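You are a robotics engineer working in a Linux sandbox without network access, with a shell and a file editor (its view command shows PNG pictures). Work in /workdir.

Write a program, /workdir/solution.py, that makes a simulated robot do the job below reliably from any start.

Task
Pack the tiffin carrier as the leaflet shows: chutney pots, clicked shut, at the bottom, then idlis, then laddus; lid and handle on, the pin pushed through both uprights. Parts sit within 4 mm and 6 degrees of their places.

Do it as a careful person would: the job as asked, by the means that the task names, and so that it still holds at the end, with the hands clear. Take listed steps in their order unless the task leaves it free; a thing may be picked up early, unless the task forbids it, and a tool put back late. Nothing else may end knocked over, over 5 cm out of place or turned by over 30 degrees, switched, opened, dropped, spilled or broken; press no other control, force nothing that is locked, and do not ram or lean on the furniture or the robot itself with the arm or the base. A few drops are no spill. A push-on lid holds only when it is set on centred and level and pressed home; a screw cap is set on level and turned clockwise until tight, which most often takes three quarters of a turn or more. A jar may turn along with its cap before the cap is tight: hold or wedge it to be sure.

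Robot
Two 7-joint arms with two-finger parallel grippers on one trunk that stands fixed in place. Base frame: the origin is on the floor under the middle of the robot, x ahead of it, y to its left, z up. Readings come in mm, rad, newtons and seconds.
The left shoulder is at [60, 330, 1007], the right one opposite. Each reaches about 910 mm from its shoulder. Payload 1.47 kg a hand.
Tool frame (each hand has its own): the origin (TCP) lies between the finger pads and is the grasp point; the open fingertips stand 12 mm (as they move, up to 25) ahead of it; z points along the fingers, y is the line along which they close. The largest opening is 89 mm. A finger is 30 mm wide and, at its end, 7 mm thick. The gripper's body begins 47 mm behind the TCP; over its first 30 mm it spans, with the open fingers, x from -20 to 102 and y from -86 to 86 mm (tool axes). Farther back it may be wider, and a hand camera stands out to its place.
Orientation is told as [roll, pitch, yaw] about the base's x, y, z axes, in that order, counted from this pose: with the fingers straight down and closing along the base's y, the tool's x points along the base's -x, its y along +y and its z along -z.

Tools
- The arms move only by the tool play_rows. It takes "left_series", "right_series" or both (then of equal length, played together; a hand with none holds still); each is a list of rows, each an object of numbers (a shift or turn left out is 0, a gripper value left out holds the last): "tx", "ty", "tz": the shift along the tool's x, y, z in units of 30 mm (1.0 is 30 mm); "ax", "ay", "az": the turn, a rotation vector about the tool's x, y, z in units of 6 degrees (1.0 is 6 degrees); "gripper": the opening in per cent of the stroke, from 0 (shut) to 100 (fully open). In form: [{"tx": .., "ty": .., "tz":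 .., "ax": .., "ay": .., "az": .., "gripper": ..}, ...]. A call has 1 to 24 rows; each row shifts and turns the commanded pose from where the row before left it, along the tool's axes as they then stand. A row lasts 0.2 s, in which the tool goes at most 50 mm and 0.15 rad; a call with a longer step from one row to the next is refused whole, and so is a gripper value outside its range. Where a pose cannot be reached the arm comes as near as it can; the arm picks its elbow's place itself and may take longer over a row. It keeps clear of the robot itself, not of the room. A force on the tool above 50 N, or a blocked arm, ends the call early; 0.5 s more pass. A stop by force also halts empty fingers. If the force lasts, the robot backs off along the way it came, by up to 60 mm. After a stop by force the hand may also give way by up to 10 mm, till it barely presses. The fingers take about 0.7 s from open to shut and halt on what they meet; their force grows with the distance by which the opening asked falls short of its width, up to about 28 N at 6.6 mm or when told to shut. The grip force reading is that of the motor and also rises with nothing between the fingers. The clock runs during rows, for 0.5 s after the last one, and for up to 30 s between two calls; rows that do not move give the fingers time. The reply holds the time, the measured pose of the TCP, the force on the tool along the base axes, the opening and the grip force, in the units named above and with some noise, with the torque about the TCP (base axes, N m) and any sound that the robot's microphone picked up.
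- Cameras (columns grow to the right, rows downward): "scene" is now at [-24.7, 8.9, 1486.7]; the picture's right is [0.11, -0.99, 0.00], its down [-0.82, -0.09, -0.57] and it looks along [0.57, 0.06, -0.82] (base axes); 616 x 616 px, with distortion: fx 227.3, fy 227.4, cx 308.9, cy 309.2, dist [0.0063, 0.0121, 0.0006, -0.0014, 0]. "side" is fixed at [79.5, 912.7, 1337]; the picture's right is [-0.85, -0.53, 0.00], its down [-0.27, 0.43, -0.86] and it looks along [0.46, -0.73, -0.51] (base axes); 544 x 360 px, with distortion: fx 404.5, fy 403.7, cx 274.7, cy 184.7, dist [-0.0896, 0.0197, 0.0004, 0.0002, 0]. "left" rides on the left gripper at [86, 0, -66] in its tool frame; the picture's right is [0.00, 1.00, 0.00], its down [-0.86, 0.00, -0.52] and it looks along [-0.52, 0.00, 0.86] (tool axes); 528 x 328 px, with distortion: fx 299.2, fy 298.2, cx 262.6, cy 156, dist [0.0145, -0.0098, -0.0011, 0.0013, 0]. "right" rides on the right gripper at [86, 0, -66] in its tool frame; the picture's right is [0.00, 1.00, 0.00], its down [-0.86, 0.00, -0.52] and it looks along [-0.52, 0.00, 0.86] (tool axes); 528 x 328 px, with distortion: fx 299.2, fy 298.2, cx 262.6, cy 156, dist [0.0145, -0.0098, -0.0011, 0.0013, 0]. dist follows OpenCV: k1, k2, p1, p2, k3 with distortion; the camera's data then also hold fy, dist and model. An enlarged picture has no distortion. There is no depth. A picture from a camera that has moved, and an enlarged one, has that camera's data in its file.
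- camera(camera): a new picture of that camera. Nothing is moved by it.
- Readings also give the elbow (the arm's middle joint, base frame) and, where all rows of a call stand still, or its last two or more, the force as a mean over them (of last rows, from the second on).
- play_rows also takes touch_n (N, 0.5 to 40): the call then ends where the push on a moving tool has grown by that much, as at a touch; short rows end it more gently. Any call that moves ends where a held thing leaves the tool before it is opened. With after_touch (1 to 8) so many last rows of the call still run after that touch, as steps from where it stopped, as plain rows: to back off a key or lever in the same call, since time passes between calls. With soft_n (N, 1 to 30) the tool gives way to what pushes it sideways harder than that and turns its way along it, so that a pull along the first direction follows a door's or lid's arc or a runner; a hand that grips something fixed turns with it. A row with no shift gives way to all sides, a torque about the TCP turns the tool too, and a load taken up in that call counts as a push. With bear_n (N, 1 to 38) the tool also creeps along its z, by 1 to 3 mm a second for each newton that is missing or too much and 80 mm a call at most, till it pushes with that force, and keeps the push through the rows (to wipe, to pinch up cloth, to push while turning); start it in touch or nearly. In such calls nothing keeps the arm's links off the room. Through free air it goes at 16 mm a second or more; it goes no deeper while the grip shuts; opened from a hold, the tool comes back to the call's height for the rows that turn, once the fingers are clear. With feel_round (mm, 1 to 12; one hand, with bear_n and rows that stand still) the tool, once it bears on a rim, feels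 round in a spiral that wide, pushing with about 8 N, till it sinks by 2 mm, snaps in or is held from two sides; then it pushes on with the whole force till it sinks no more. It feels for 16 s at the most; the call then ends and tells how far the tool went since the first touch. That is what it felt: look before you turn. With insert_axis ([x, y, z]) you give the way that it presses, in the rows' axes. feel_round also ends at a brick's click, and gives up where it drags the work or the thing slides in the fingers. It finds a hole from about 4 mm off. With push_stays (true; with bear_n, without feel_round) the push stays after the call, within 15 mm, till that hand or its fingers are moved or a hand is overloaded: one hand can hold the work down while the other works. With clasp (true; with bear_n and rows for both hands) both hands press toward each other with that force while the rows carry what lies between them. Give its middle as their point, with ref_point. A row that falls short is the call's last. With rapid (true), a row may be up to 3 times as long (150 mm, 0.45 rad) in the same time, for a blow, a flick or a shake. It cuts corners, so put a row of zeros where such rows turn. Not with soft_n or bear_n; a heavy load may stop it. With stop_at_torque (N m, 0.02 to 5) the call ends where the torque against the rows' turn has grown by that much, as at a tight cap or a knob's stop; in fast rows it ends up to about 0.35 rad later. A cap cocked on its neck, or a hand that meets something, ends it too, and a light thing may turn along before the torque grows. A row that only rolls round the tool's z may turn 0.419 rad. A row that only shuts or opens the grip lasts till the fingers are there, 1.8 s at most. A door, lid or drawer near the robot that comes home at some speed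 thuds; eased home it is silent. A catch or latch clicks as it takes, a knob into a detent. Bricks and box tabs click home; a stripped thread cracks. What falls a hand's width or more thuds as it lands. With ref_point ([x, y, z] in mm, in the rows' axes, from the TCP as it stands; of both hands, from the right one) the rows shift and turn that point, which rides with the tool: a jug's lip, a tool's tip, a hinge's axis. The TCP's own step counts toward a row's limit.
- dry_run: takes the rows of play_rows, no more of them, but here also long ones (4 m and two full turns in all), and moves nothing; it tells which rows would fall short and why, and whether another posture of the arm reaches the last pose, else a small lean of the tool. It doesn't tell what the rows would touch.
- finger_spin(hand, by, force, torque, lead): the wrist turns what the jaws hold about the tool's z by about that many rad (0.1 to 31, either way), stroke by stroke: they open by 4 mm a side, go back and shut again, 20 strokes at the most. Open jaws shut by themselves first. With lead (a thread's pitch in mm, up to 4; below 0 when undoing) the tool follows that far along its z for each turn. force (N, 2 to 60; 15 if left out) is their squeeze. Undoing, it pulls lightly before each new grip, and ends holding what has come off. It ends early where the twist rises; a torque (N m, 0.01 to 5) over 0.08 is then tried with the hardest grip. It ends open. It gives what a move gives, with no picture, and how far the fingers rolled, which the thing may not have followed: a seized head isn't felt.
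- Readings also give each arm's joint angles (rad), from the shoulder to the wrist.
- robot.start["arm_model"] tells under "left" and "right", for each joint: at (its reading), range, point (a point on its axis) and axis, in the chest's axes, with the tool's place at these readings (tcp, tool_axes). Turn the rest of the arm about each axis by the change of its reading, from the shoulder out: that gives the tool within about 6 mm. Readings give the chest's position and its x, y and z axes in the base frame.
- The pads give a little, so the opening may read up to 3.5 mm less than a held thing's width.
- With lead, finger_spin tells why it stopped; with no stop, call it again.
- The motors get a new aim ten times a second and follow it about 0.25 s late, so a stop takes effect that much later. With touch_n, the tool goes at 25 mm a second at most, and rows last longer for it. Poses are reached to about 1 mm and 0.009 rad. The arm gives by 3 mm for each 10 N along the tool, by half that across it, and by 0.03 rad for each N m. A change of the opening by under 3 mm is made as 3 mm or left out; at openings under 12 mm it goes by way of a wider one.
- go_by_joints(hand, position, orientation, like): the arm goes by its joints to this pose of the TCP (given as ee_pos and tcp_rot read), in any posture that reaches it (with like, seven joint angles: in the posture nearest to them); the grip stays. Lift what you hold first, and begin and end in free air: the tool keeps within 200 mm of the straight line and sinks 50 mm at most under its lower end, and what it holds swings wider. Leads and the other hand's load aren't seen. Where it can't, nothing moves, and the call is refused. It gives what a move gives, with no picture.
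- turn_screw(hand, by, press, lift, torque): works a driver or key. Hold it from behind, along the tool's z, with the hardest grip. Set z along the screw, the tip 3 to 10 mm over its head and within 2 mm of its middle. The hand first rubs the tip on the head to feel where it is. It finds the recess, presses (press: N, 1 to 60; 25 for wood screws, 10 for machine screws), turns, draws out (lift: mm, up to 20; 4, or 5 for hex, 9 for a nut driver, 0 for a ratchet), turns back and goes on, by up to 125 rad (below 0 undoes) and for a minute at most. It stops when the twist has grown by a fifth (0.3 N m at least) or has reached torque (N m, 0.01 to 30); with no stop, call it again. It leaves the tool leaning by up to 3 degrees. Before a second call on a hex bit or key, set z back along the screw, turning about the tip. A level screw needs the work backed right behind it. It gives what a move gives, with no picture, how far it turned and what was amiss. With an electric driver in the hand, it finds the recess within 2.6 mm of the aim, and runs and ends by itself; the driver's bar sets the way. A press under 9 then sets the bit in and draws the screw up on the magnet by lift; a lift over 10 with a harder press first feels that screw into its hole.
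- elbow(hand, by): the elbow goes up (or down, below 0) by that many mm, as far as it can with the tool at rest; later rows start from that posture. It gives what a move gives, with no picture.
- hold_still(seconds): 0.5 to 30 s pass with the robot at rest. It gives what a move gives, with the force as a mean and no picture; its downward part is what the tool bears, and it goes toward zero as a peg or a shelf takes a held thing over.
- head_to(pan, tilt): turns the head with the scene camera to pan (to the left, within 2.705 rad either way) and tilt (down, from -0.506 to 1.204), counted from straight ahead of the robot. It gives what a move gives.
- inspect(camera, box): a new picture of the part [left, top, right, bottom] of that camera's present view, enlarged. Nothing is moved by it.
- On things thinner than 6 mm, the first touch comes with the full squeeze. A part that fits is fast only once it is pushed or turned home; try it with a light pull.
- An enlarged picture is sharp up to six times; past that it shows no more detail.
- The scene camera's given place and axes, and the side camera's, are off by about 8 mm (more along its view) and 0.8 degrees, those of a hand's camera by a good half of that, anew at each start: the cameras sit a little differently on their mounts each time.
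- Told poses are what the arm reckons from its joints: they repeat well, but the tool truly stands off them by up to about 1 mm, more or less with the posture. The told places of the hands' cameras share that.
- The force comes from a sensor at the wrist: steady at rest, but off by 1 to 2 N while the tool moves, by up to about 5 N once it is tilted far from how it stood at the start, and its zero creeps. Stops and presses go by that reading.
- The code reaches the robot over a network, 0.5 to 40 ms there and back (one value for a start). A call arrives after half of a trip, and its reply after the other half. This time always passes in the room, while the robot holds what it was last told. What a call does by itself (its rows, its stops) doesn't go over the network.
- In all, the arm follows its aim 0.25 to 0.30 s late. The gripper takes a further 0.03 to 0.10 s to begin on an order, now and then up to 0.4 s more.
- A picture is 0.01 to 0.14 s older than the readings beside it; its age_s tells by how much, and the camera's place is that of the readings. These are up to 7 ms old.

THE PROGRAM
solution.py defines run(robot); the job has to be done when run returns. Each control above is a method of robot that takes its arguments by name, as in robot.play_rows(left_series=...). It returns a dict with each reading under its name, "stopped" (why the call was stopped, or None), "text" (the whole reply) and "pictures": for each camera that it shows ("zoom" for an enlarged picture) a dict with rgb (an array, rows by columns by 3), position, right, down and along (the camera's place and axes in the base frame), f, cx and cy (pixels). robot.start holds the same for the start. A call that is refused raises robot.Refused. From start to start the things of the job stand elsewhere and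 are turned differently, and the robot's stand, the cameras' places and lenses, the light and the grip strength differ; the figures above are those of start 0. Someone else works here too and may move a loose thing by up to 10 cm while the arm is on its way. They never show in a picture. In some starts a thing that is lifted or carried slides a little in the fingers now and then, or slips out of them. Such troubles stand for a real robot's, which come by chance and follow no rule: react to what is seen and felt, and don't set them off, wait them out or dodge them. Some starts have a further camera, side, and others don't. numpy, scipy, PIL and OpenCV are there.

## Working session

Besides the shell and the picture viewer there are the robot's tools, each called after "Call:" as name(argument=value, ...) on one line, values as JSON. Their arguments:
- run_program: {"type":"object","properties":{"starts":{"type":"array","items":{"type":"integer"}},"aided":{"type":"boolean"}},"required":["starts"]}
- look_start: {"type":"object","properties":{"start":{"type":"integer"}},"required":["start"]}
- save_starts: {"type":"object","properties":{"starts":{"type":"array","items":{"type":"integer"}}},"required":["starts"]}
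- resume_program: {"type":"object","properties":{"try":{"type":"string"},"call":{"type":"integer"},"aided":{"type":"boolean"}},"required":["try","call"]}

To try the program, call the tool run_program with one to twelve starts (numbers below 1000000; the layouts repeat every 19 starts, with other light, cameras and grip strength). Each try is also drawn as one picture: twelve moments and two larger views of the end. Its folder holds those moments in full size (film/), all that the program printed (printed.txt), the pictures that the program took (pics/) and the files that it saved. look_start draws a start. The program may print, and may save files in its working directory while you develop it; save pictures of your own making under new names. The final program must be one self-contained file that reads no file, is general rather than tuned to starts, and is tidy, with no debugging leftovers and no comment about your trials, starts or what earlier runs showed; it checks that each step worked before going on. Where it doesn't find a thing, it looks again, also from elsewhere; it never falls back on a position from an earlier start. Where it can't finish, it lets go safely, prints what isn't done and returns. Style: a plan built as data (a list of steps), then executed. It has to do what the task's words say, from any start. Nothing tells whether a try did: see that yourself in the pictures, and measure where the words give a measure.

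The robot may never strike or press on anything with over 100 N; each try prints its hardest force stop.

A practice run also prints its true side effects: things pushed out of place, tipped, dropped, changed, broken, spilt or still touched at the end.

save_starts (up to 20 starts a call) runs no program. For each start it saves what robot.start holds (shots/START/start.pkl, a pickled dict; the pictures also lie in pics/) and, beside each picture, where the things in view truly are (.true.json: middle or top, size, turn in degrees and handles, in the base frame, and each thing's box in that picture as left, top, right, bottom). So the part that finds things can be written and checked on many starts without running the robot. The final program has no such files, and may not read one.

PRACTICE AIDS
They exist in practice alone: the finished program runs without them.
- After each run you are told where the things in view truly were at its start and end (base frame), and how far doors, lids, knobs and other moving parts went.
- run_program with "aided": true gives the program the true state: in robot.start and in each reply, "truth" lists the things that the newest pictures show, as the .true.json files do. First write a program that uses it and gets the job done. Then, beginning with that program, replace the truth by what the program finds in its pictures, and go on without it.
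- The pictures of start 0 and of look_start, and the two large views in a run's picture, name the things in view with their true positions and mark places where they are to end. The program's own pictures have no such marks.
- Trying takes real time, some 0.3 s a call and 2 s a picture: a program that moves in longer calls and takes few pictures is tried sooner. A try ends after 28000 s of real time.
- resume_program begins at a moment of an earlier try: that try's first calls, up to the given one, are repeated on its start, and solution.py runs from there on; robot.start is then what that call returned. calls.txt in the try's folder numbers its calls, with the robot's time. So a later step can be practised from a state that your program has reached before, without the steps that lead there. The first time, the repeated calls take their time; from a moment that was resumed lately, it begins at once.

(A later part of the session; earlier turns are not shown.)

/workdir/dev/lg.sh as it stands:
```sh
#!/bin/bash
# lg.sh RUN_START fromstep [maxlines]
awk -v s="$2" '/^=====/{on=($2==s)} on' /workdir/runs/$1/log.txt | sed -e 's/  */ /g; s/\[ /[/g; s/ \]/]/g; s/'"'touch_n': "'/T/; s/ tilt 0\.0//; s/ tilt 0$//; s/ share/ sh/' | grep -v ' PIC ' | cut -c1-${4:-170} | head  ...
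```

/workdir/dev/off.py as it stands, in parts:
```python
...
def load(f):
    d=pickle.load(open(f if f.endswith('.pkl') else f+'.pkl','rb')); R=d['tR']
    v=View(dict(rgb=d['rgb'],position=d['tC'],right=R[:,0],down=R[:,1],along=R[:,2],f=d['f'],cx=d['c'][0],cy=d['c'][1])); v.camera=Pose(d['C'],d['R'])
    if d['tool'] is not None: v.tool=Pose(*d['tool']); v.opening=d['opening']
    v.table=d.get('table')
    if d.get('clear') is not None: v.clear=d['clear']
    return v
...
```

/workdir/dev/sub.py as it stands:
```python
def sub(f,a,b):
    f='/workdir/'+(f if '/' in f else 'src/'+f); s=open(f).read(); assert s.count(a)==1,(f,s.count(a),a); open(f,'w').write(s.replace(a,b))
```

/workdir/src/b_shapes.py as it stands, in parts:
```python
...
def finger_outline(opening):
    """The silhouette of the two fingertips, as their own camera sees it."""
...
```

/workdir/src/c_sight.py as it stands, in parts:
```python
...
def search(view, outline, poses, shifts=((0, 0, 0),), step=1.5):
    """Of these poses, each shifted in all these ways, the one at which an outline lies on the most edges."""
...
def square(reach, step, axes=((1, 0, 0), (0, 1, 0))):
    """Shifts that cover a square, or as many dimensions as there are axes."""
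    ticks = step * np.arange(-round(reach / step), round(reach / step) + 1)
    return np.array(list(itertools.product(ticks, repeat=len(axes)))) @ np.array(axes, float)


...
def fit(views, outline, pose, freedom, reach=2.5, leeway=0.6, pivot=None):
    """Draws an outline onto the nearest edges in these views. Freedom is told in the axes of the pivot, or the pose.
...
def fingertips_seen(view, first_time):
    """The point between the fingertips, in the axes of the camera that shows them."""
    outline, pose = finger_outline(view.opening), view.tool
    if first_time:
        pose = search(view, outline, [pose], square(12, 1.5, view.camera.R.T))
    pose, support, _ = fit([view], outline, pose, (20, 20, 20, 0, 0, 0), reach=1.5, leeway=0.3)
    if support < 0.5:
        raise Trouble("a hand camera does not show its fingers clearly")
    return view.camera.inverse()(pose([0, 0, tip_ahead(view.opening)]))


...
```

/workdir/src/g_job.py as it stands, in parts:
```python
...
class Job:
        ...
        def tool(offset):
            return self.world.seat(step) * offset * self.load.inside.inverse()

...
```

View /tmp/a.png

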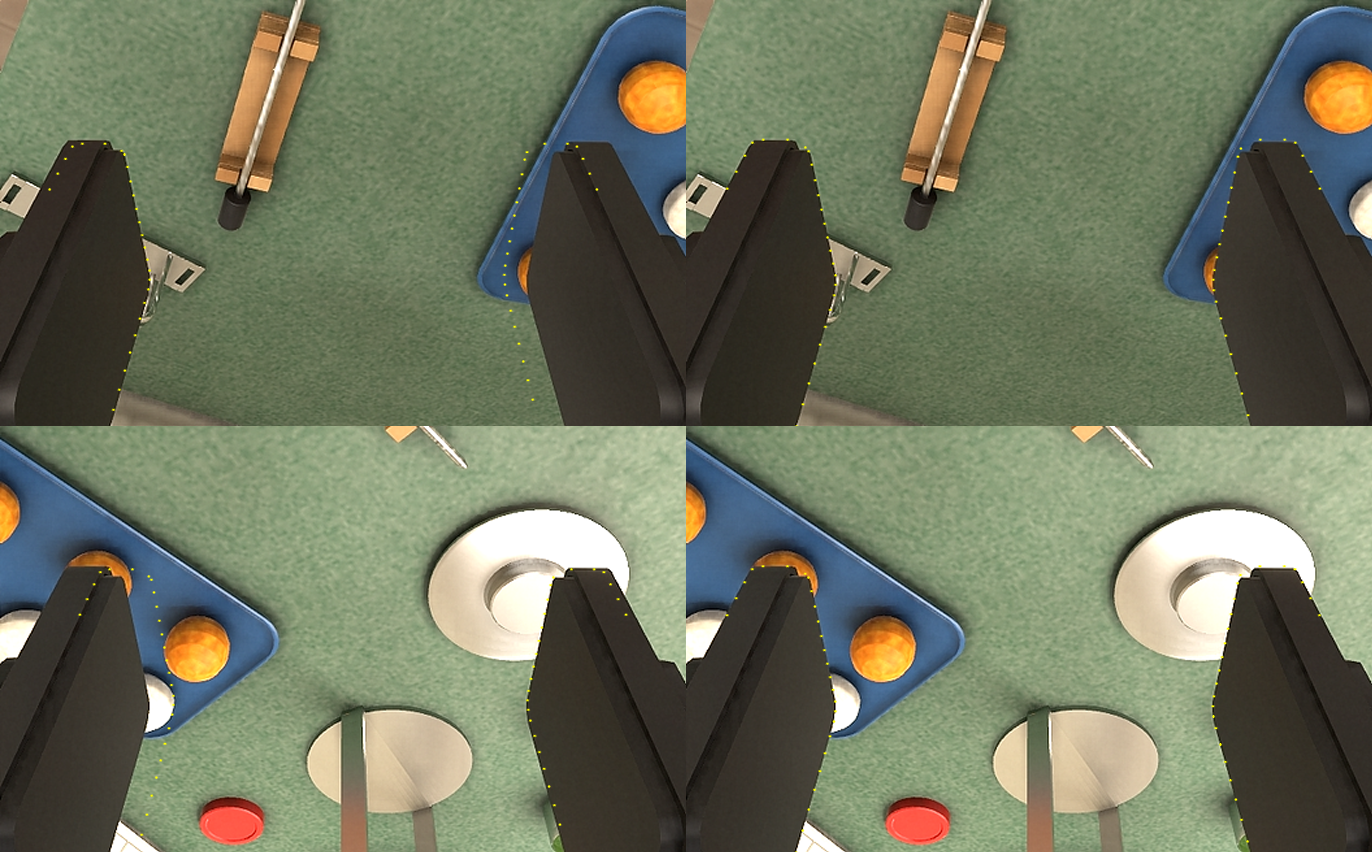

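```bash
cd /workdir; cat > /tmp/g2.py <<'E'
exec(open('/workdir/dev/off.py').read())
import time
out=[]
for d in sorted(glob.glob('runs/04[0-2]_*'))+sorted(glob.glob('runs/03[5-9]_*')):
  for n in (15,36):
    try: v=load(f'{d}/v/{n:03d}.pkl')
    except Exception: continue
    if v.tool is None or abs(v.f-521)>30: continue
    v.camera=v.told
    o=finger_outline(v.opening); t=time.time()
    p=search(v,o,[v.tool],square(15,1.5,v.camera.R.T*[[1],[1],[2]]))
    q,s,sh=fit([v],o,p,(20,20,20,0,0,0),reach=1.5,leeway=0.3)
    out.append([*(v.camera.R.T@(q.p-v.tool.p)),s,time.time()-t])
out=np.array(out); print(len(out),out.std(0),out.min(0),out.max(0))
E
python3 /tmp/g2.py; cat src/a_base.py
```

```text
27 [2.7 2.4 6.8 0.  0. ] [ -6.2  -5.  -16.9   0.8   0.2] [ 4.9  5.7 10.7  1.   0.3]
"""Packs a tiffin carrier as its leaflet shows.

The head camera surveys the table, the hand cameras (calibrated on the table's speckle) measure
each part, and a list of steps is carried out, each checked by sight and by touch.
Units are mm, degrees and newtons, in the robot's base frame unless something else is said.
"""
import collections
import contextlib
import copy
import functools
import itertools
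from dataclasses import dataclass, field

import cv2
import numpy as np
from scipy.optimize import least_squares
from scipy.spatial.transform import Rotation


class Trouble(Exception):
    """A step did not go as it should."""


FAULTS = (Trouble, ValueError, IndexError, cv2.error)       # the others arise where a picture shows too little


# ---------------------------------------------------------------- geometry

UP = np.array([0.0, 0.0, 1.0])
FINGERS_DOWN = np.diag([-1.0, 1.0, -1.0])


def wrap(angle, period=360.0):
    return (angle + period / 2) % period - period / 2


def heading(angle):
    return np.array([np.cos(np.radians(angle)), np.sin(np.radians(angle)), 0.0])


def bearing(vector):
    return np.degrees(np.arctan2(vector[1], vector[0]))


def unit(vector):
    return vector / np.linalg.norm(vector, axis=-1, keepdims=True)


def apart(a, b):
    """Distance between two places as seen from above."""
    return float(np.hypot(a[0] - b[0], a[1] - b[1]))


def turned(yaw=0.0, pitch=0.0, roll=0.0):
    return Rotation.from_euler("xyz", [roll, pitch, yaw], degrees=True).as_matrix()


@dataclass
class Pose:
    """A place p and axes R (columns). `a * b` chains poses, `a(points)` carries points over."""
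    p: np.ndarray
    R: np.ndarray = field(default_factory=lambda: np.eye(3))

    def __post_init__(self):
        self.p = np.array(self.p, float)

    def __mul__(self, other):
        return Pose(self.p + self.R @ other.p, self.R @ other.R)

    def __call__(self, points):
        return self.p + np.asarray(points, float) @ self.R.T

    def inverse(self):
        back = np.linalg.inv(self.R)
        return Pose(-back @ self.p, back)

    def shifted(self, by):
        return Pose(self.p + by, self.R)

    def raised(self, by):
        return self.shifted(by * UP)

    def toward(self, other, share):
        turn = Rotation.from_matrix(self.R.T @ other.R).as_rotvec()
        return Pose(self.p + share * (other.p - self.p), self.R @ Rotation.from_rotvec(share * turn).as_matrix())

    def angle_to(self, other):
        return np.degrees(Rotation.from_matrix(self.R.T @ other.R).magnitude())

    @property
    def yaw(self):
        return bearing(self.R[:, 0])

    @property
    def tilt(self):
        return np.degrees(np.arccos(min(1.0, abs(self.R[2, 2]))))


def standing(place, yaw=0.0):
    """Pose of a thing that stands upright."""
    return Pose(place, turned(yaw))


def tool_pose(place, yaw, lean=0.0, roll=0.0):
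    """Fingers down and turned by yaw; a positive lean lifts the hand camera."""
    return Pose(place, turned(yaw, lean, roll) @ FINGERS_DOWN)


def tool_angles(pose):
    """Yaw, lean and roll of a tool pose."""
    return Rotation.from_matrix(pose.R @ FINGERS_DOWN).as_euler("xyz", degrees=True)[::-1]


# ---------------------------------------------------------------- the hand and the arm

STROKE = 88.9
GAZE = np.array([-0.517, 0.0, 0.856]) / np.hypot(0.517, 0.856)
LENS = Pose([86.25, 0.0, -65.5], np.column_stack([[0, 1, 0], np.cross(GAZE, [0, 1, 0]), GAZE]))   # in the tool frame
UPPER_ARM, FOREARM, FOREARM_CRANK = 297.7, 351.2, 12.75
WRIST_BACK, WRIST_SIDE, WRIST_BULGE = 247.0, 76.0, 115.0
ELBOW_OUT, ELBOW_IN = 75.0, 180.0              # how far it may stand outward of the shoulder, and how near the trunk's axis


def tip_ahead(opening):
    """How far the fingertips stand ahead of the TCP; the fingers swing on 55 mm links."""
    return np.sqrt(55.0 ** 2 - (opening / 2 - 9.0) ** 2) - 30.0


def viewpoint(target, distance, yaw, lean):
    """The tool pose whose camera looks at target from that distance."""
    pose = tool_pose(target, yaw, lean)
    return pose.shifted(-pose.R @ LENS([0, 0, distance]))


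def per_cent(opening):
    return float(np.clip(100.0 * opening / STROKE, 0, 100))


def gently(rows):
    """The shares of a way at which its rows end, with shorter rows at the start and at the end."""
    count = max(1, int(np.ceil(rows)))
    steps = np.ones(count) if count < 2 else np.array([0.4, 0.8] + [1.0] * (count - 2) + [0.8, 0.4])
    return np.cumsum(steps) / steps.sum()


class Arm:
    """One arm: what it can reach, and its moves."""

    def __init__(self, robot, readings, side):
        self.robot, self.readings, self.side = robot, readings, side
        model = robot.start["arm_model"][side]
        chest = Pose(readings["chest position"], np.array(readings["chest axes"]).T)
        self.joints = list(zip(model["at"], chest(model["point"]), unit(np.array(model["axis"]) @ chest.R.T)))
        self.tool, self.limits = chest * Pose(model["tcp"], np.array(model["tool_axes"]).T), np.array(model["range"])
        self.shoulder = chest(model["point"][1])
        self.sense = np.sign(model["axis"][6][2])
        self.aim = self.pose

    def reading(self, name):
        return np.array(self.readings[f"{self.side}_{name}"], float)

    @property
    def pose(self):
        roll, pitch, yaw = np.degrees(self.reading("tcp_rot"))
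        return tool_pose(self.reading("ee_pos"), yaw, pitch, roll)

    @property
    def width(self):
        return float(self.reading("width"))

    @property
    def squeeze(self):
        return float(self.reading("gripper_force"))

    def twist(self, pose):
        """The tool's yaw counted from the middle of the last joint's range."""
        return wrap(tool_angles(pose)[0] - bearing(pose.p - self.shoulder) - 180.0)

    def slack(self, pose):
        """How easily the arm reaches a pose with its elbow up: below 0 it does not."""
        z = pose.R[:, 2]
        hub = pose.p - WRIST_BACK * z - self.shoulder
        out = unit(hub * [1, 1, 0])
        ahead = unit(out - (out @ z) * z)
        wrist = hub - WRIST_SIDE * ahead
        span = np.linalg.norm(wrist)
        stretch = UPPER_ARM + FOREARM - span - 8.0
        fold = span - 175.0
        if min(stretch, fold) < 0:
            return min(stretch, fold)
        corner = np.arccos((span ** 2 + FOREARM ** 2 - UPPER_ARM ** 2) / (2 * span * FOREARM))
        slope = np.arcsin(wrist[2] / span) - corner - np.radians(FOREARM_CRANK)
        forearm = np.cos(slope) * out + np.sin(slope) * UP
        bend = np.degrees(np.arctan2(forearm @ ahead, forearm @ z))
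        skew = np.degrees(np.arctan2(forearm @ np.cross(z, ahead), abs(forearm @ ahead) + 0.2))
        last = np.degrees(np.arctan2(pose.R[:, 0] @ np.cross(z, ahead), pose.R[:, 0] @ ahead))
        return min(stretch, fold, 2 * (bend - 8.0), 2 * (45.0 - abs(skew)),
                   2 * (158.0 - abs(last) - 0.5 * abs(skew)))

    def within_reach(self, pose):
        """The pose, drawn toward the shoulder as far as the arm's length demands."""
        inward = unit((self.shoulder - pose.p) * [1, 1, 0])
        drawn = (pose.shifted(by * inward) for by in range(0, 120, 3))
        return next((nearer for nearer in drawn if self.slack(nearer) > 2.0), pose)

    def swung(self, pose, axis, angle):
        """The pose, turned about an axis through the shoulder."""
        turn = Rotation.from_rotvec(angle * axis, degrees=True).as_matrix()
        return Pose(self.shoulder, turn) * pose.shifted(-self.shoulder)

    def between(self, start, goal, speed, twist):
        """Rows along the straight way, gentle at both ends, that turn the last joint by that twist."""
        first, last = tool_angles(start), tool_angles(goal)
        swing = wrap(bearing(goal.p - self.shoulder) - bearing(start.p - self.shoulder))
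        change = np.array([twist + swing, last[1] - first[1], last[2] - first[2]])
        rows = max(np.linalg.norm(goal.p - start.p) / (0.2 * speed), np.linalg.norm(change) / min(7.5, speed / 18.0))
        return [tool_pose(start.p + s * (goal.p - start.p), *(first + s * change)) for s in gently(rows)]

    def route(self, *goals, speed=200.0):
        """Rows that lead from goal to goal in straight lines."""
        joint = self.sense * np.degrees(self.reading("joint angles")[6])
        rows, twist = [self.aim], joint + wrap(self.twist(self.aim) - joint)
        for goal in goals:
            change = self.twist(goal) - twist
            change = wrap(change) if abs(wrap(change)) < 15.0 else change
            rows += self.between(rows[-1], goal, speed, change)
            twist += change
        return rows[1:]

    def reachable_route(self, *goals):
        """Rows that lead from goal to goal, drawn toward the shoulder where the arm is too short for the straight way."""
        stops = [goal for before, goal in zip([self.aim, *goals], goals)
                 if np.linalg.norm(goal.p - before.p) > 1.0 or goal.angle_to(before) > 1.0]
        return [self.within_reach(row) for row in self.route(*stops)[:-1]] + [goals[-1]] * bool(stops)

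    def call(self, control, **arguments):
        try:
            reply = getattr(self.robot, control)(**arguments)
        except self.robot.Refused as refusal:
            raise Trouble(f"{control} was refused: {refusal}") from refusal
        self.readings.update(reply)
        return reply

    def play(self, rows, **options):
        return self.call("play_rows", **{f"{self.side}_series": rows}, **options)

    def follow(self, poses, opening=None, **options):
        """Goes through the poses, one a row. Returns why it stopped early, or None."""
        while poses:
            batch, rows = poses[:24], []
            for before, after in zip([self.aim] + batch, batch):
                step = before.inverse() * after
                turn = Rotation.from_matrix(step.R).as_rotvec(degrees=True)
                values = map(float, [*(step.p / 30.0), *(turn / 6.0)])
                rows.append(dict(zip(("tx", "ty", "tz", "ax", "ay", "az"), values)))
            if opening is not None:
                rows[0]["gripper"], opening = per_cent(opening), None
            stopped = self.play(rows, **options)["stopped"]
            goal, now = batch[-1], self.pose
            off, askew = np.linalg.norm(now.p - goal.p), now.angle_to(goal)
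            self.aim = now if stopped or off > 2.0 or askew > 1.0 else goal.toward(now, 0.3)
            if stopped and "left the tool" in stopped and self.squeeze > 0.7 and self.width > 2.0:
                poses = poses[1 + int(np.argmin([np.linalg.norm(p.p - now.p) + 5 * p.angle_to(now) for p in batch])):]
            elif stopped or off > 8.0 or askew > 3.0:
                return stopped or "the arm fell short"
            else:
                poses = poses[24:]
        return None

    def drive(self, poses, opening=None):
        """A move that is expected to meet nothing."""
        stopped = self.follow(poses, opening)
        if stopped:
            raise Trouble(f"the {self.side} hand was stopped on its way: {stopped}")

    def go(self, *goals, speed=200.0, opening=None):
        self.drive(self.route(*goals, speed=speed), opening)

    def roam(self, *goals, opening=None):
        """Goes from goal to goal through free air, minding its reach and its elbow."""
        self.tuck(*goals)
        self.drive(self.reachable_route(*goals) or [goals[-1]] * (opening is not None), opening)

    def settle(self, goal):
        """Goes to a pose nearby, as exactly as the arm can."""
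        for _ in range(2):
            if np.linalg.norm(self.aim.p - goal.p) > 0.6 or self.aim.angle_to(goal) > 0.3:
                self.go(goal, speed=60.0)

    def feel(self, goal, force=4.0, beyond=0.0, via=()):
        """Goes to a pose, and that far beyond it, till it touches. Returns how far short of it it stayed."""
        stretch = goal.p - [self.aim, *via][-1].p
        way = unit(stretch)
        near = goal.shifted(-way * min(5.0, 0.8 * np.linalg.norm(stretch)))
        last = [near.shifted(s * (goal.p + beyond * way - near.p)) for s in np.linspace(0, 1, 4 + int(beyond / 1.5))[1:]]
        stopped = self.follow(self.route(*via, near, speed=60.0) + last, touch_n=force)
        if stopped and "as much as was asked" not in stopped:
            raise Trouble(f"the {self.side} hand was stopped: {stopped}")
        return float((goal.p - self.pose.p) @ way)

    def strain(self, by, rows=2):
        """Shifts the commanded pose of a tool that bears on something. Returns the reply's text."""
        step = self.aim.R.T @ by / (30.0 * rows)
        return self.play([dict(zip(("tx", "ty", "tz"), map(float, step)))] * rows + [{}] * 2)["text"]

    def press(self, limit):
        """Bears straight down till something snaps, with about that force at most. Returns whether it snapped."""
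        start, free = self.pose.p[2], self.reading("force")
        downward = 0.5 * unit((self.shoulder - self.pose.p) * [1, 1, 0]) - UP      # a pushing arm spreads outward
        strained, force, snapped = np.zeros(3), np.zeros(3), False
        while not snapped and force[2] < limit and start - self.pose.p[2] < 4.5 and strained[2] > -35.0:
            step = (5.0 if force[2] < 9.0 else 2.0) * downward + 0.5 * force * [1, 1, 0]
            snapped = "snap" in self.strain(step)
            strained, force = strained + step, self.reading("force") - free
        snapped |= "snap" in self.strain(-strained - max(start - self.pose.p[2] - 1.0, 0.0) * UP, 5)
        self.aim = self.pose
        return snapped

    def swing_up(self, height):
        """Lifts the whole arm about its shoulder, and a little outward, till the tool is that high."""
        rows = [self.aim]
        while rows[-1].p[2] < height:
            across = unit(np.cross(rows[-1].p - self.shoulder, UP))
            outward = np.sign(self.shoulder[1]) * (len(rows) < 5) * UP
            rows.append(self.swung(rows[-1], across + outward, 1.5))
        self.drive(rows[1:])

    def chain(self, angles):
        """At these joint angles: the elbow's place, the tool's pose, and how each joint moves the tool (m, rad)."""
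        link, lines = Pose([0, 0, 0]), []
        for angle, (at, point, axis) in zip(angles, self.joints):
            lines.append((link(point), link.R @ axis))
            turn = Rotation.from_rotvec(axis * (angle - at)).as_matrix()
            link = link * Pose(point - turn @ point, turn)
        (points, axes), tool = np.moveaxis(lines, 1, 0), link * self.tool
        return points[3], tool, np.vstack([np.cross(axes, tool.p - points).T / 1000.0, axes.T])

    def solved(self, angles, pose):
        """The joint angles nearest to these that put the tool at a pose nearby, as the arm itself picks them."""
        for _ in range(2):
            _, tool, rates = self.chain(angles)
            miss = [*((pose.p - tool.p) / 1000.0), *Rotation.from_matrix(pose.R @ tool.R.T).as_rotvec()]
            angles = angles + np.clip(np.linalg.pinv(rates) @ miss, -0.3, 0.3)
        return angles

    def elbow_room(self, angles, rows):
        """The least room (mm) left to the elbow and the joints while the tool goes through the rows."""
        room = np.inf
        for row in rows:
            angles = self.solved(angles, row)
            elbow = self.chain(angles)[0]
            outward = np.sign(self.shoulder[1]) * (elbow[1] - self.shoulder[1])
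            room = min(room, ELBOW_OUT - outward, apart(elbow, [0, 0]) - ELBOW_IN, 100.0 * (1.3 - abs(angles[2])),
                       300.0 * np.min([angles - self.limits[:, 0], self.limits[:, 1] - angles]) - 10.0)
        return room

    def swivels(self):
        """Joint angles that leave the tool where it is, with the elbow swung further and further either way."""
        start = self.reading("joint angles")
        _, tool, rates = self.chain(start)
        for sense in (-1, 1):
            angles, idle = start, sense * np.linalg.svd(rates)[2][-1]
            for _ in range(14):
                angles = self.solved(angles + 0.12 * idle, tool)
                onward = np.linalg.svd(self.chain(angles)[2])[2][-1]
                idle = np.sign(onward @ idle) * onward
                yield angles

    def tuck(self, *goals):
        """Swings the elbow beforehand where it would run out of room on the way to these goals."""
        rows = [self.aim, *self.reachable_route(*goals)]
        room = self.elbow_room(self.reading("joint angles"), rows)
        if room > 0 or max(self.elbow_room(angles, rows) for angles in self.swivels()) < room + 10.0:
            return
        self.go(self.within_reach(self.aim.raised(25.0)))
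        rows = [self.aim, *self.reachable_route(*goals)]
        best = max(self.swivels(), key=lambda angles: self.elbow_room(angles, rows))
        with contextlib.suppress(Trouble):
            self.call("go_by_joints", hand=self.side, position=self.reading("ee_pos").tolist(),
                      orientation=self.reading("tcp_rot").tolist(), like=best.tolist())
        self.aim = self.pose

    def grip(self, opening, wait=0):
        self.play([{"gripper": per_cent(opening)}] + [{}] * wait)

    def rest(self):
        """Lets the arm come to rest. Returns the mean force on the tool."""
        self.call("hold_still", seconds=0.5)
        return self.reading("force")
```

```bash
cd /workdir; python3 - <<'E'
exec(open('dev/sub.py').read())
sub('src/c_sight.py',"square(12, 1.5, view.camera.R.T))","square(15, 1.5, view.camera.R.T * [[1], [1], [2]]))")
E
dev/lg.sh 042_start63 18 70; ls runs/042_start63 runs/042_start63/film
```

```text
===== 18 put the lid on try 0 call 508 t 788.8 cpu 79
 plan lid [368.1 -85.3 740.5] ('left', array([-120., 0., 0.]), array([42.5, 0. , 0.]), np.float64(1.3)) 0.5 s
509 play r 14 t 792.9 [380.7 -340.6 1201.1] [-119.8 0.1 -0.1] F [0.7 -0.2 -0.2] w 88.8 0.0 E-7,-284,1294 
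510 play l 13 t 796.3 [560.9 41.5 983.2] [42.5 0.3 0.2] F [-0.2 0.1 0.] w 59.6 0.0 E206,274,1261 
511 hold [-0.3, 0.0, 0.1] 0.0 [0.2, -0.3, 0.1] 0.1 
 fit rim [561. 44.8 832.5] yaw 84.2 d [0. -0.1 0.] sup 0.84 sh 1.00 ERR tin [-1. 0.8 0.5] -4
 fit upright [561. 44.3 740.5] yaw -92.5 d [0. 0.8 0.] sup 0.53 sh 0.66 ERR frame [-1. 1.3 0.5] 0
513 play l 24 t 802.8 [397.3 -65.6 963.4] [-150.3 -0.1 0.2] F [0. 0.1 0.1] w 63.6 0.1 E130,258,1287 
514 play l 5 t 804.3 [368. -85.1 959.9] [-120.1 0.1 0.2] F [-0.1 0.1 0.] w 63.6 0.1 E125,254,1288 
515 play l 6 t 806.1 [367.7 -85.6 830.2] [-120.1 0.1 0.1] F [-0.1 0.3 0.3] w 63.6 0.1 E158,222,1265 
516 hold [-0.2, 0.2, 0.2] 0.1 [0.3, -0.1, 0.1] 0.2 
 fit lid [368.1 -85. 740.5] yaw 0.0 d [0. -0.2 0.] sup 0.90 sh 1.00 ERR lid [0.1 1. 0.5] -87
518 play l 10 {T4.0} t 810.5 [367.6 -85.7 775.8] [-120.2 0.1 0.1] F [0. -0.1 0.2] w 63.6 0.1 E176,201,1248 
 short 0.9
519 play l 2 t 812.2 [368.1 -85.8 776.] [-119.9 0. 0.1] F [0. -0.2 2.4] w 47.6 27.0 E176,201,1248 
520 play l 5 t 813.8 [368.2 -86.1 830.9] [-119.9 -0.1 0.1] F [-0.3 0.1 -0.8] w 47.6 26.8 E158,222,1265 
521 play l 6 t 815.5 [368.1 -85. 968.6] [-119.9 0. 0.] F [-0.2 0.1 -1.] w 47.6 26.7 E123,255,1288 
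522 play l 24 t 819.6 [485.9 -6. 968.9] [119.5 -0.2 0.3] F [0.1 -0.2 0.2] w 0.0 21.8 E165,266,1277 ['heard: thud', 'stopped in row 18 the held thing left the tool; the co
!!! TROUBLE the left hand was stopped on its way: stopped in row 18 (left hand): the held thing left the tool; the commanded pose is now the measured one
===== 18 put the lid on try 1 call 522 t 819.6 cpu 80
523 play l 13 t 822.8 [379.4 339.8 1199.4] [120. 0. -0.1] F [0.1 0.2 0.1] w 0.0 21.1 E-13,349,1295 
 fit rim [561.8 45. 832.5] yaw 84.2 d [1.4 -0.3 0.] sup 0.87 sh 0.33 ERR tin [-1.2 1. 0.5] -4
 fit upright [562.5 43.6 740.5] yaw -92.2 d [0.6 -1. 0.] sup 0.61 sh 0.33 ERR frame [0.5 0.6 0.5] -0
527 play l 12 t 832.2 [588.5 105.4 1023.1] [99.9 19.8 0.1] F [-0.2 -0.1 -0.1] w 88.8 0.1 E165,297,1284 
528 hold [-0.3, -0.1, -0.1] 0.0 [0.1, -0.2, 0.1] 0.1 
530 play l 9 t 835.8 [640.1 354.7 999.7] [120.2 0.1 -0.2] F [-0.2 -0.3 0.2] w 88.8 0.0 E213,321,1262 
531 hold [-0.3, -0.4, 0.0] 0.1 [-0.4, 0.1, -0.1] 0.1 
533 play l 7 t 839.1 [469.6 379.2 1000.5] [140.1 0.1 0.] F [-0.1 -0.2 0.2] w 88.8 0.1 E48,343,1304 
534 hold [-0.2, -0.1, 0.0] 0.1 [0.1, -0.2, -0.1] 0.1 
536 play l 10 t 842.8 [388.4 105.2 1022.7] [99.7 20. 0.] F [-0.2 -0.3 0.3] w 88.8 0.0 E-2,375,1294 
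537 hold [0.2, -0.4, -0.1] 0.0 [0.1, -0.3, 0.1] 0.1 
539 play l 10 t 846.5 [379.3 340.1 1200.4] [120.2 0.1 0.1] F [0. -0.6 0.1] w 88.8 0.1 E-12,365,1293 
540 play r 10 t 849.2 [383.6 -85.6 1021.9] [-80.2 20. 0.2] F [-0.1 -0.3 0.1] w 88.8 0.1 E-5,-301,1295 
541 hold [-0.1, -0.3, -0.1] 0.0 [-0.3, -0.3, -0.1] 0.1 
543 play r 5 t 851.9 [383.2 -193.5 1000.1] [-88.1 -0.2 0.1] F [-0.1 0. 0.2] w 88.8 0.1 E-32,-284,1286 
544 play r 4 t 853.3 [405.8 -263.6 1000.4] [-99.9 0.2 0.] F [0. -0.2 0.2] w 88.8 0.1 E-19,-280,1289 
545 hold [-0.2, -0.2, 0.1] 0.0 [0.1, 0.0, 0.3] 0.0 
547 play r 11 t 857.3 [550.4 -184.7 1000.4] [-70.9 -0.1 -0.1] F [0.3 -0.3 0.1] w 88.8 0.0 E148,-321,1291 
548 play r 5 t 858.9 [567.4 -263.7 1000.6] [-79.8 -0.1 0.] F [0.2 0. 0.1] w 88.8 0.0 E148,-333,1291 
549 hold [0.0, 0.0, 0.2] 0.1 [0.3, -0.1, 0.2] 0.1 
551 play r 11 t 862.9 [578. -86.7 1022.2] [-59.9 20.1 -0.1] F [0. -0.3 0.2] w 88.8 0.1 E229,-331,1251 
552 hold [-0.4, -0.1, 0.1] 0.0 [-0.3, -0.1, -0.1] 0.0 
!!! TROUBLE no lid was found
===== 18 put the lid on try 2 call 553 t 863.9 cpu 88
554 play r 12 t 867.0 [379.6 -340. 1199.7] [-120.2 0.1 0.1] F [-0.1 0. -0.2] w 88.8 0.0 E-3,-265,1290 
 fit rim [561.8 45. 832.5] yaw 84.6 d [1.8 -0. 0.] sup 0.86 sh 0.33 ERR tin [-1.2 1. 0.5] -3
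 fit upright [563.3 43.6 740.5] yaw -91.5 d [0.8 -0. 0.] sup 0.57 sh 0.33 ERR frame [1.3 0.6 0.5] 1
558 play l 12 t 875.0 [588.4 104.7 1022.5] [99.5 19.8 -0.1] F [-0.2 0.1 0.2] w 88.8 0.0 E163,291,1284 
559 hold [-0.1, 0.0, 0.0] 0.1 [0.1, -0.1, 0.1] 0.2 
561 play l 9 t 878.5 [641.3 354.3 1000.2] [119.9 0.1 -0.1] F [-0.3 0. 0.3] w 88.8 0.0 E216,306,1259 
562 hold [-0.3, -0.1, 0.2] 0.0 [0.1, -0.1, 0.2] 0.0 
564 play l 7 t 881.6 [470.9 378.8 999.8] [139.6 0.2 -0.1] F [-0.1 0.1 0.4] w 88.8 0.0 E48,356,1303 
565 hold [-0.2, 0.0, 0.5] 0.0 [0.5, -0.4, 0.2] 0.0 
567 play l 10 t 885.2 [388.8 104.9 1022.2] [100.2 20. 0.3] F [-0.1 0. -0.1] w 88.8 0.0 E6,392,1293 
568 hold [-0.2, 0.1, -0.1] 0.1 [0.1, -0.3, 0.2] 0.0 
570 play l 10 t 889.0 [380.2 340.1 1199.6] [120. 0.3 -0.1] F [-0.2 0.3 0.3] w 88.8 0.1 E-9,381,1292 
571 play r 10 t 891.5 [383.8 -84.6 1021.9] [-80. 20. -0.3] F [0.4 -0.2 -0.2] w 88.8 0.1 E-8,-281,1293 
572 hold [-0.2, -0.2, 0.2] 0.1 [0.0, 0.0, 0.1] 0.0 
574 play r 5 t 894.2 [383.8 -193.1 1000.2] [-88.1 0.1 -0.1] F [0. 0. 0.2] w 88.8 0.1 E-36,-256,1279 
575 play r 4 t 895.6 [404.9 -263.6 1000.3] [-100.1 0.3 0.2] F [0.5 0.2 0.6] w 88.8 0.0 E-21,-256,1283 
576 hold [-0.3, -0.1, 0.1] 0.1 [0.3, 0.3, 0.2] 0.0 
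578 play r 11 t 899.6 [550.2 -184.3 1000.8] [-70.9 0.2 -0.2] F [0.1 0.1 0.4] w 88.8 0.0 E153,-331,1290 
579 play r 5 t 901.2 [566.4 -263.7 1000.9] [-80. 0. 0.3] F [0.4 -0.3 -0.1] w 88.8 0.0 E148,-339,1291 
580 hold [-0.4, -0.1, -0.1] 0.1 [0.3, -0.3, 0.6] 0.0 
582 play r 11 t 905.2 [578.5 -86.7 1021.8] [-60.1 19.9 -0.1] F [0. -0.1 -0.4] w 88.8 0.0 E238,-348,1245 
583 hold [-0.3, 0.0, 0.2] 0.1 [0.2, -0.2, 0.0] 0.0 
!!! TROUBLE no lid was found
===== 18 put the lid on try 3 call 584 t 906.2 cpu 95
585 play r 12 t 909.3 [380.5 -340.3 1200.5] [-120.1 0. 0.] F [0.1 -0.1 0.1] w 88.8 0.1 E7,-238,1285 
 fit rim [561.8 45. 832.5] yaw 85.3 d [1.8 -0. 0.] sup 0.88 sh 0.33 ERR tin [-1.2 1. 0.5] -3
runs/042_start63:
calls.txt
film
film.png
kin.pkl
log.txt
pics
printed.txt
solution.py
state01.pkl
state02.pkl
state03.pkl
state04.pkl
state05.pkl
state06.pkl
state07.pkl
state08.pkl
state09.pkl
state10.pkl
state11.pkl
state12.pkl
state13.pkl
state14.pkl
state15.pkl
state16.pkl
state17.pkl
state18.pkl
v

runs/042_start63/film:
00_0s.png
01_43s.png
02_96s.png
03_143s.png
04_203s.png
05_286s.png
06_354s.png
07_487s.png
08_666s.png
09_832s.png
10_972s.png
11_1090s.png
```

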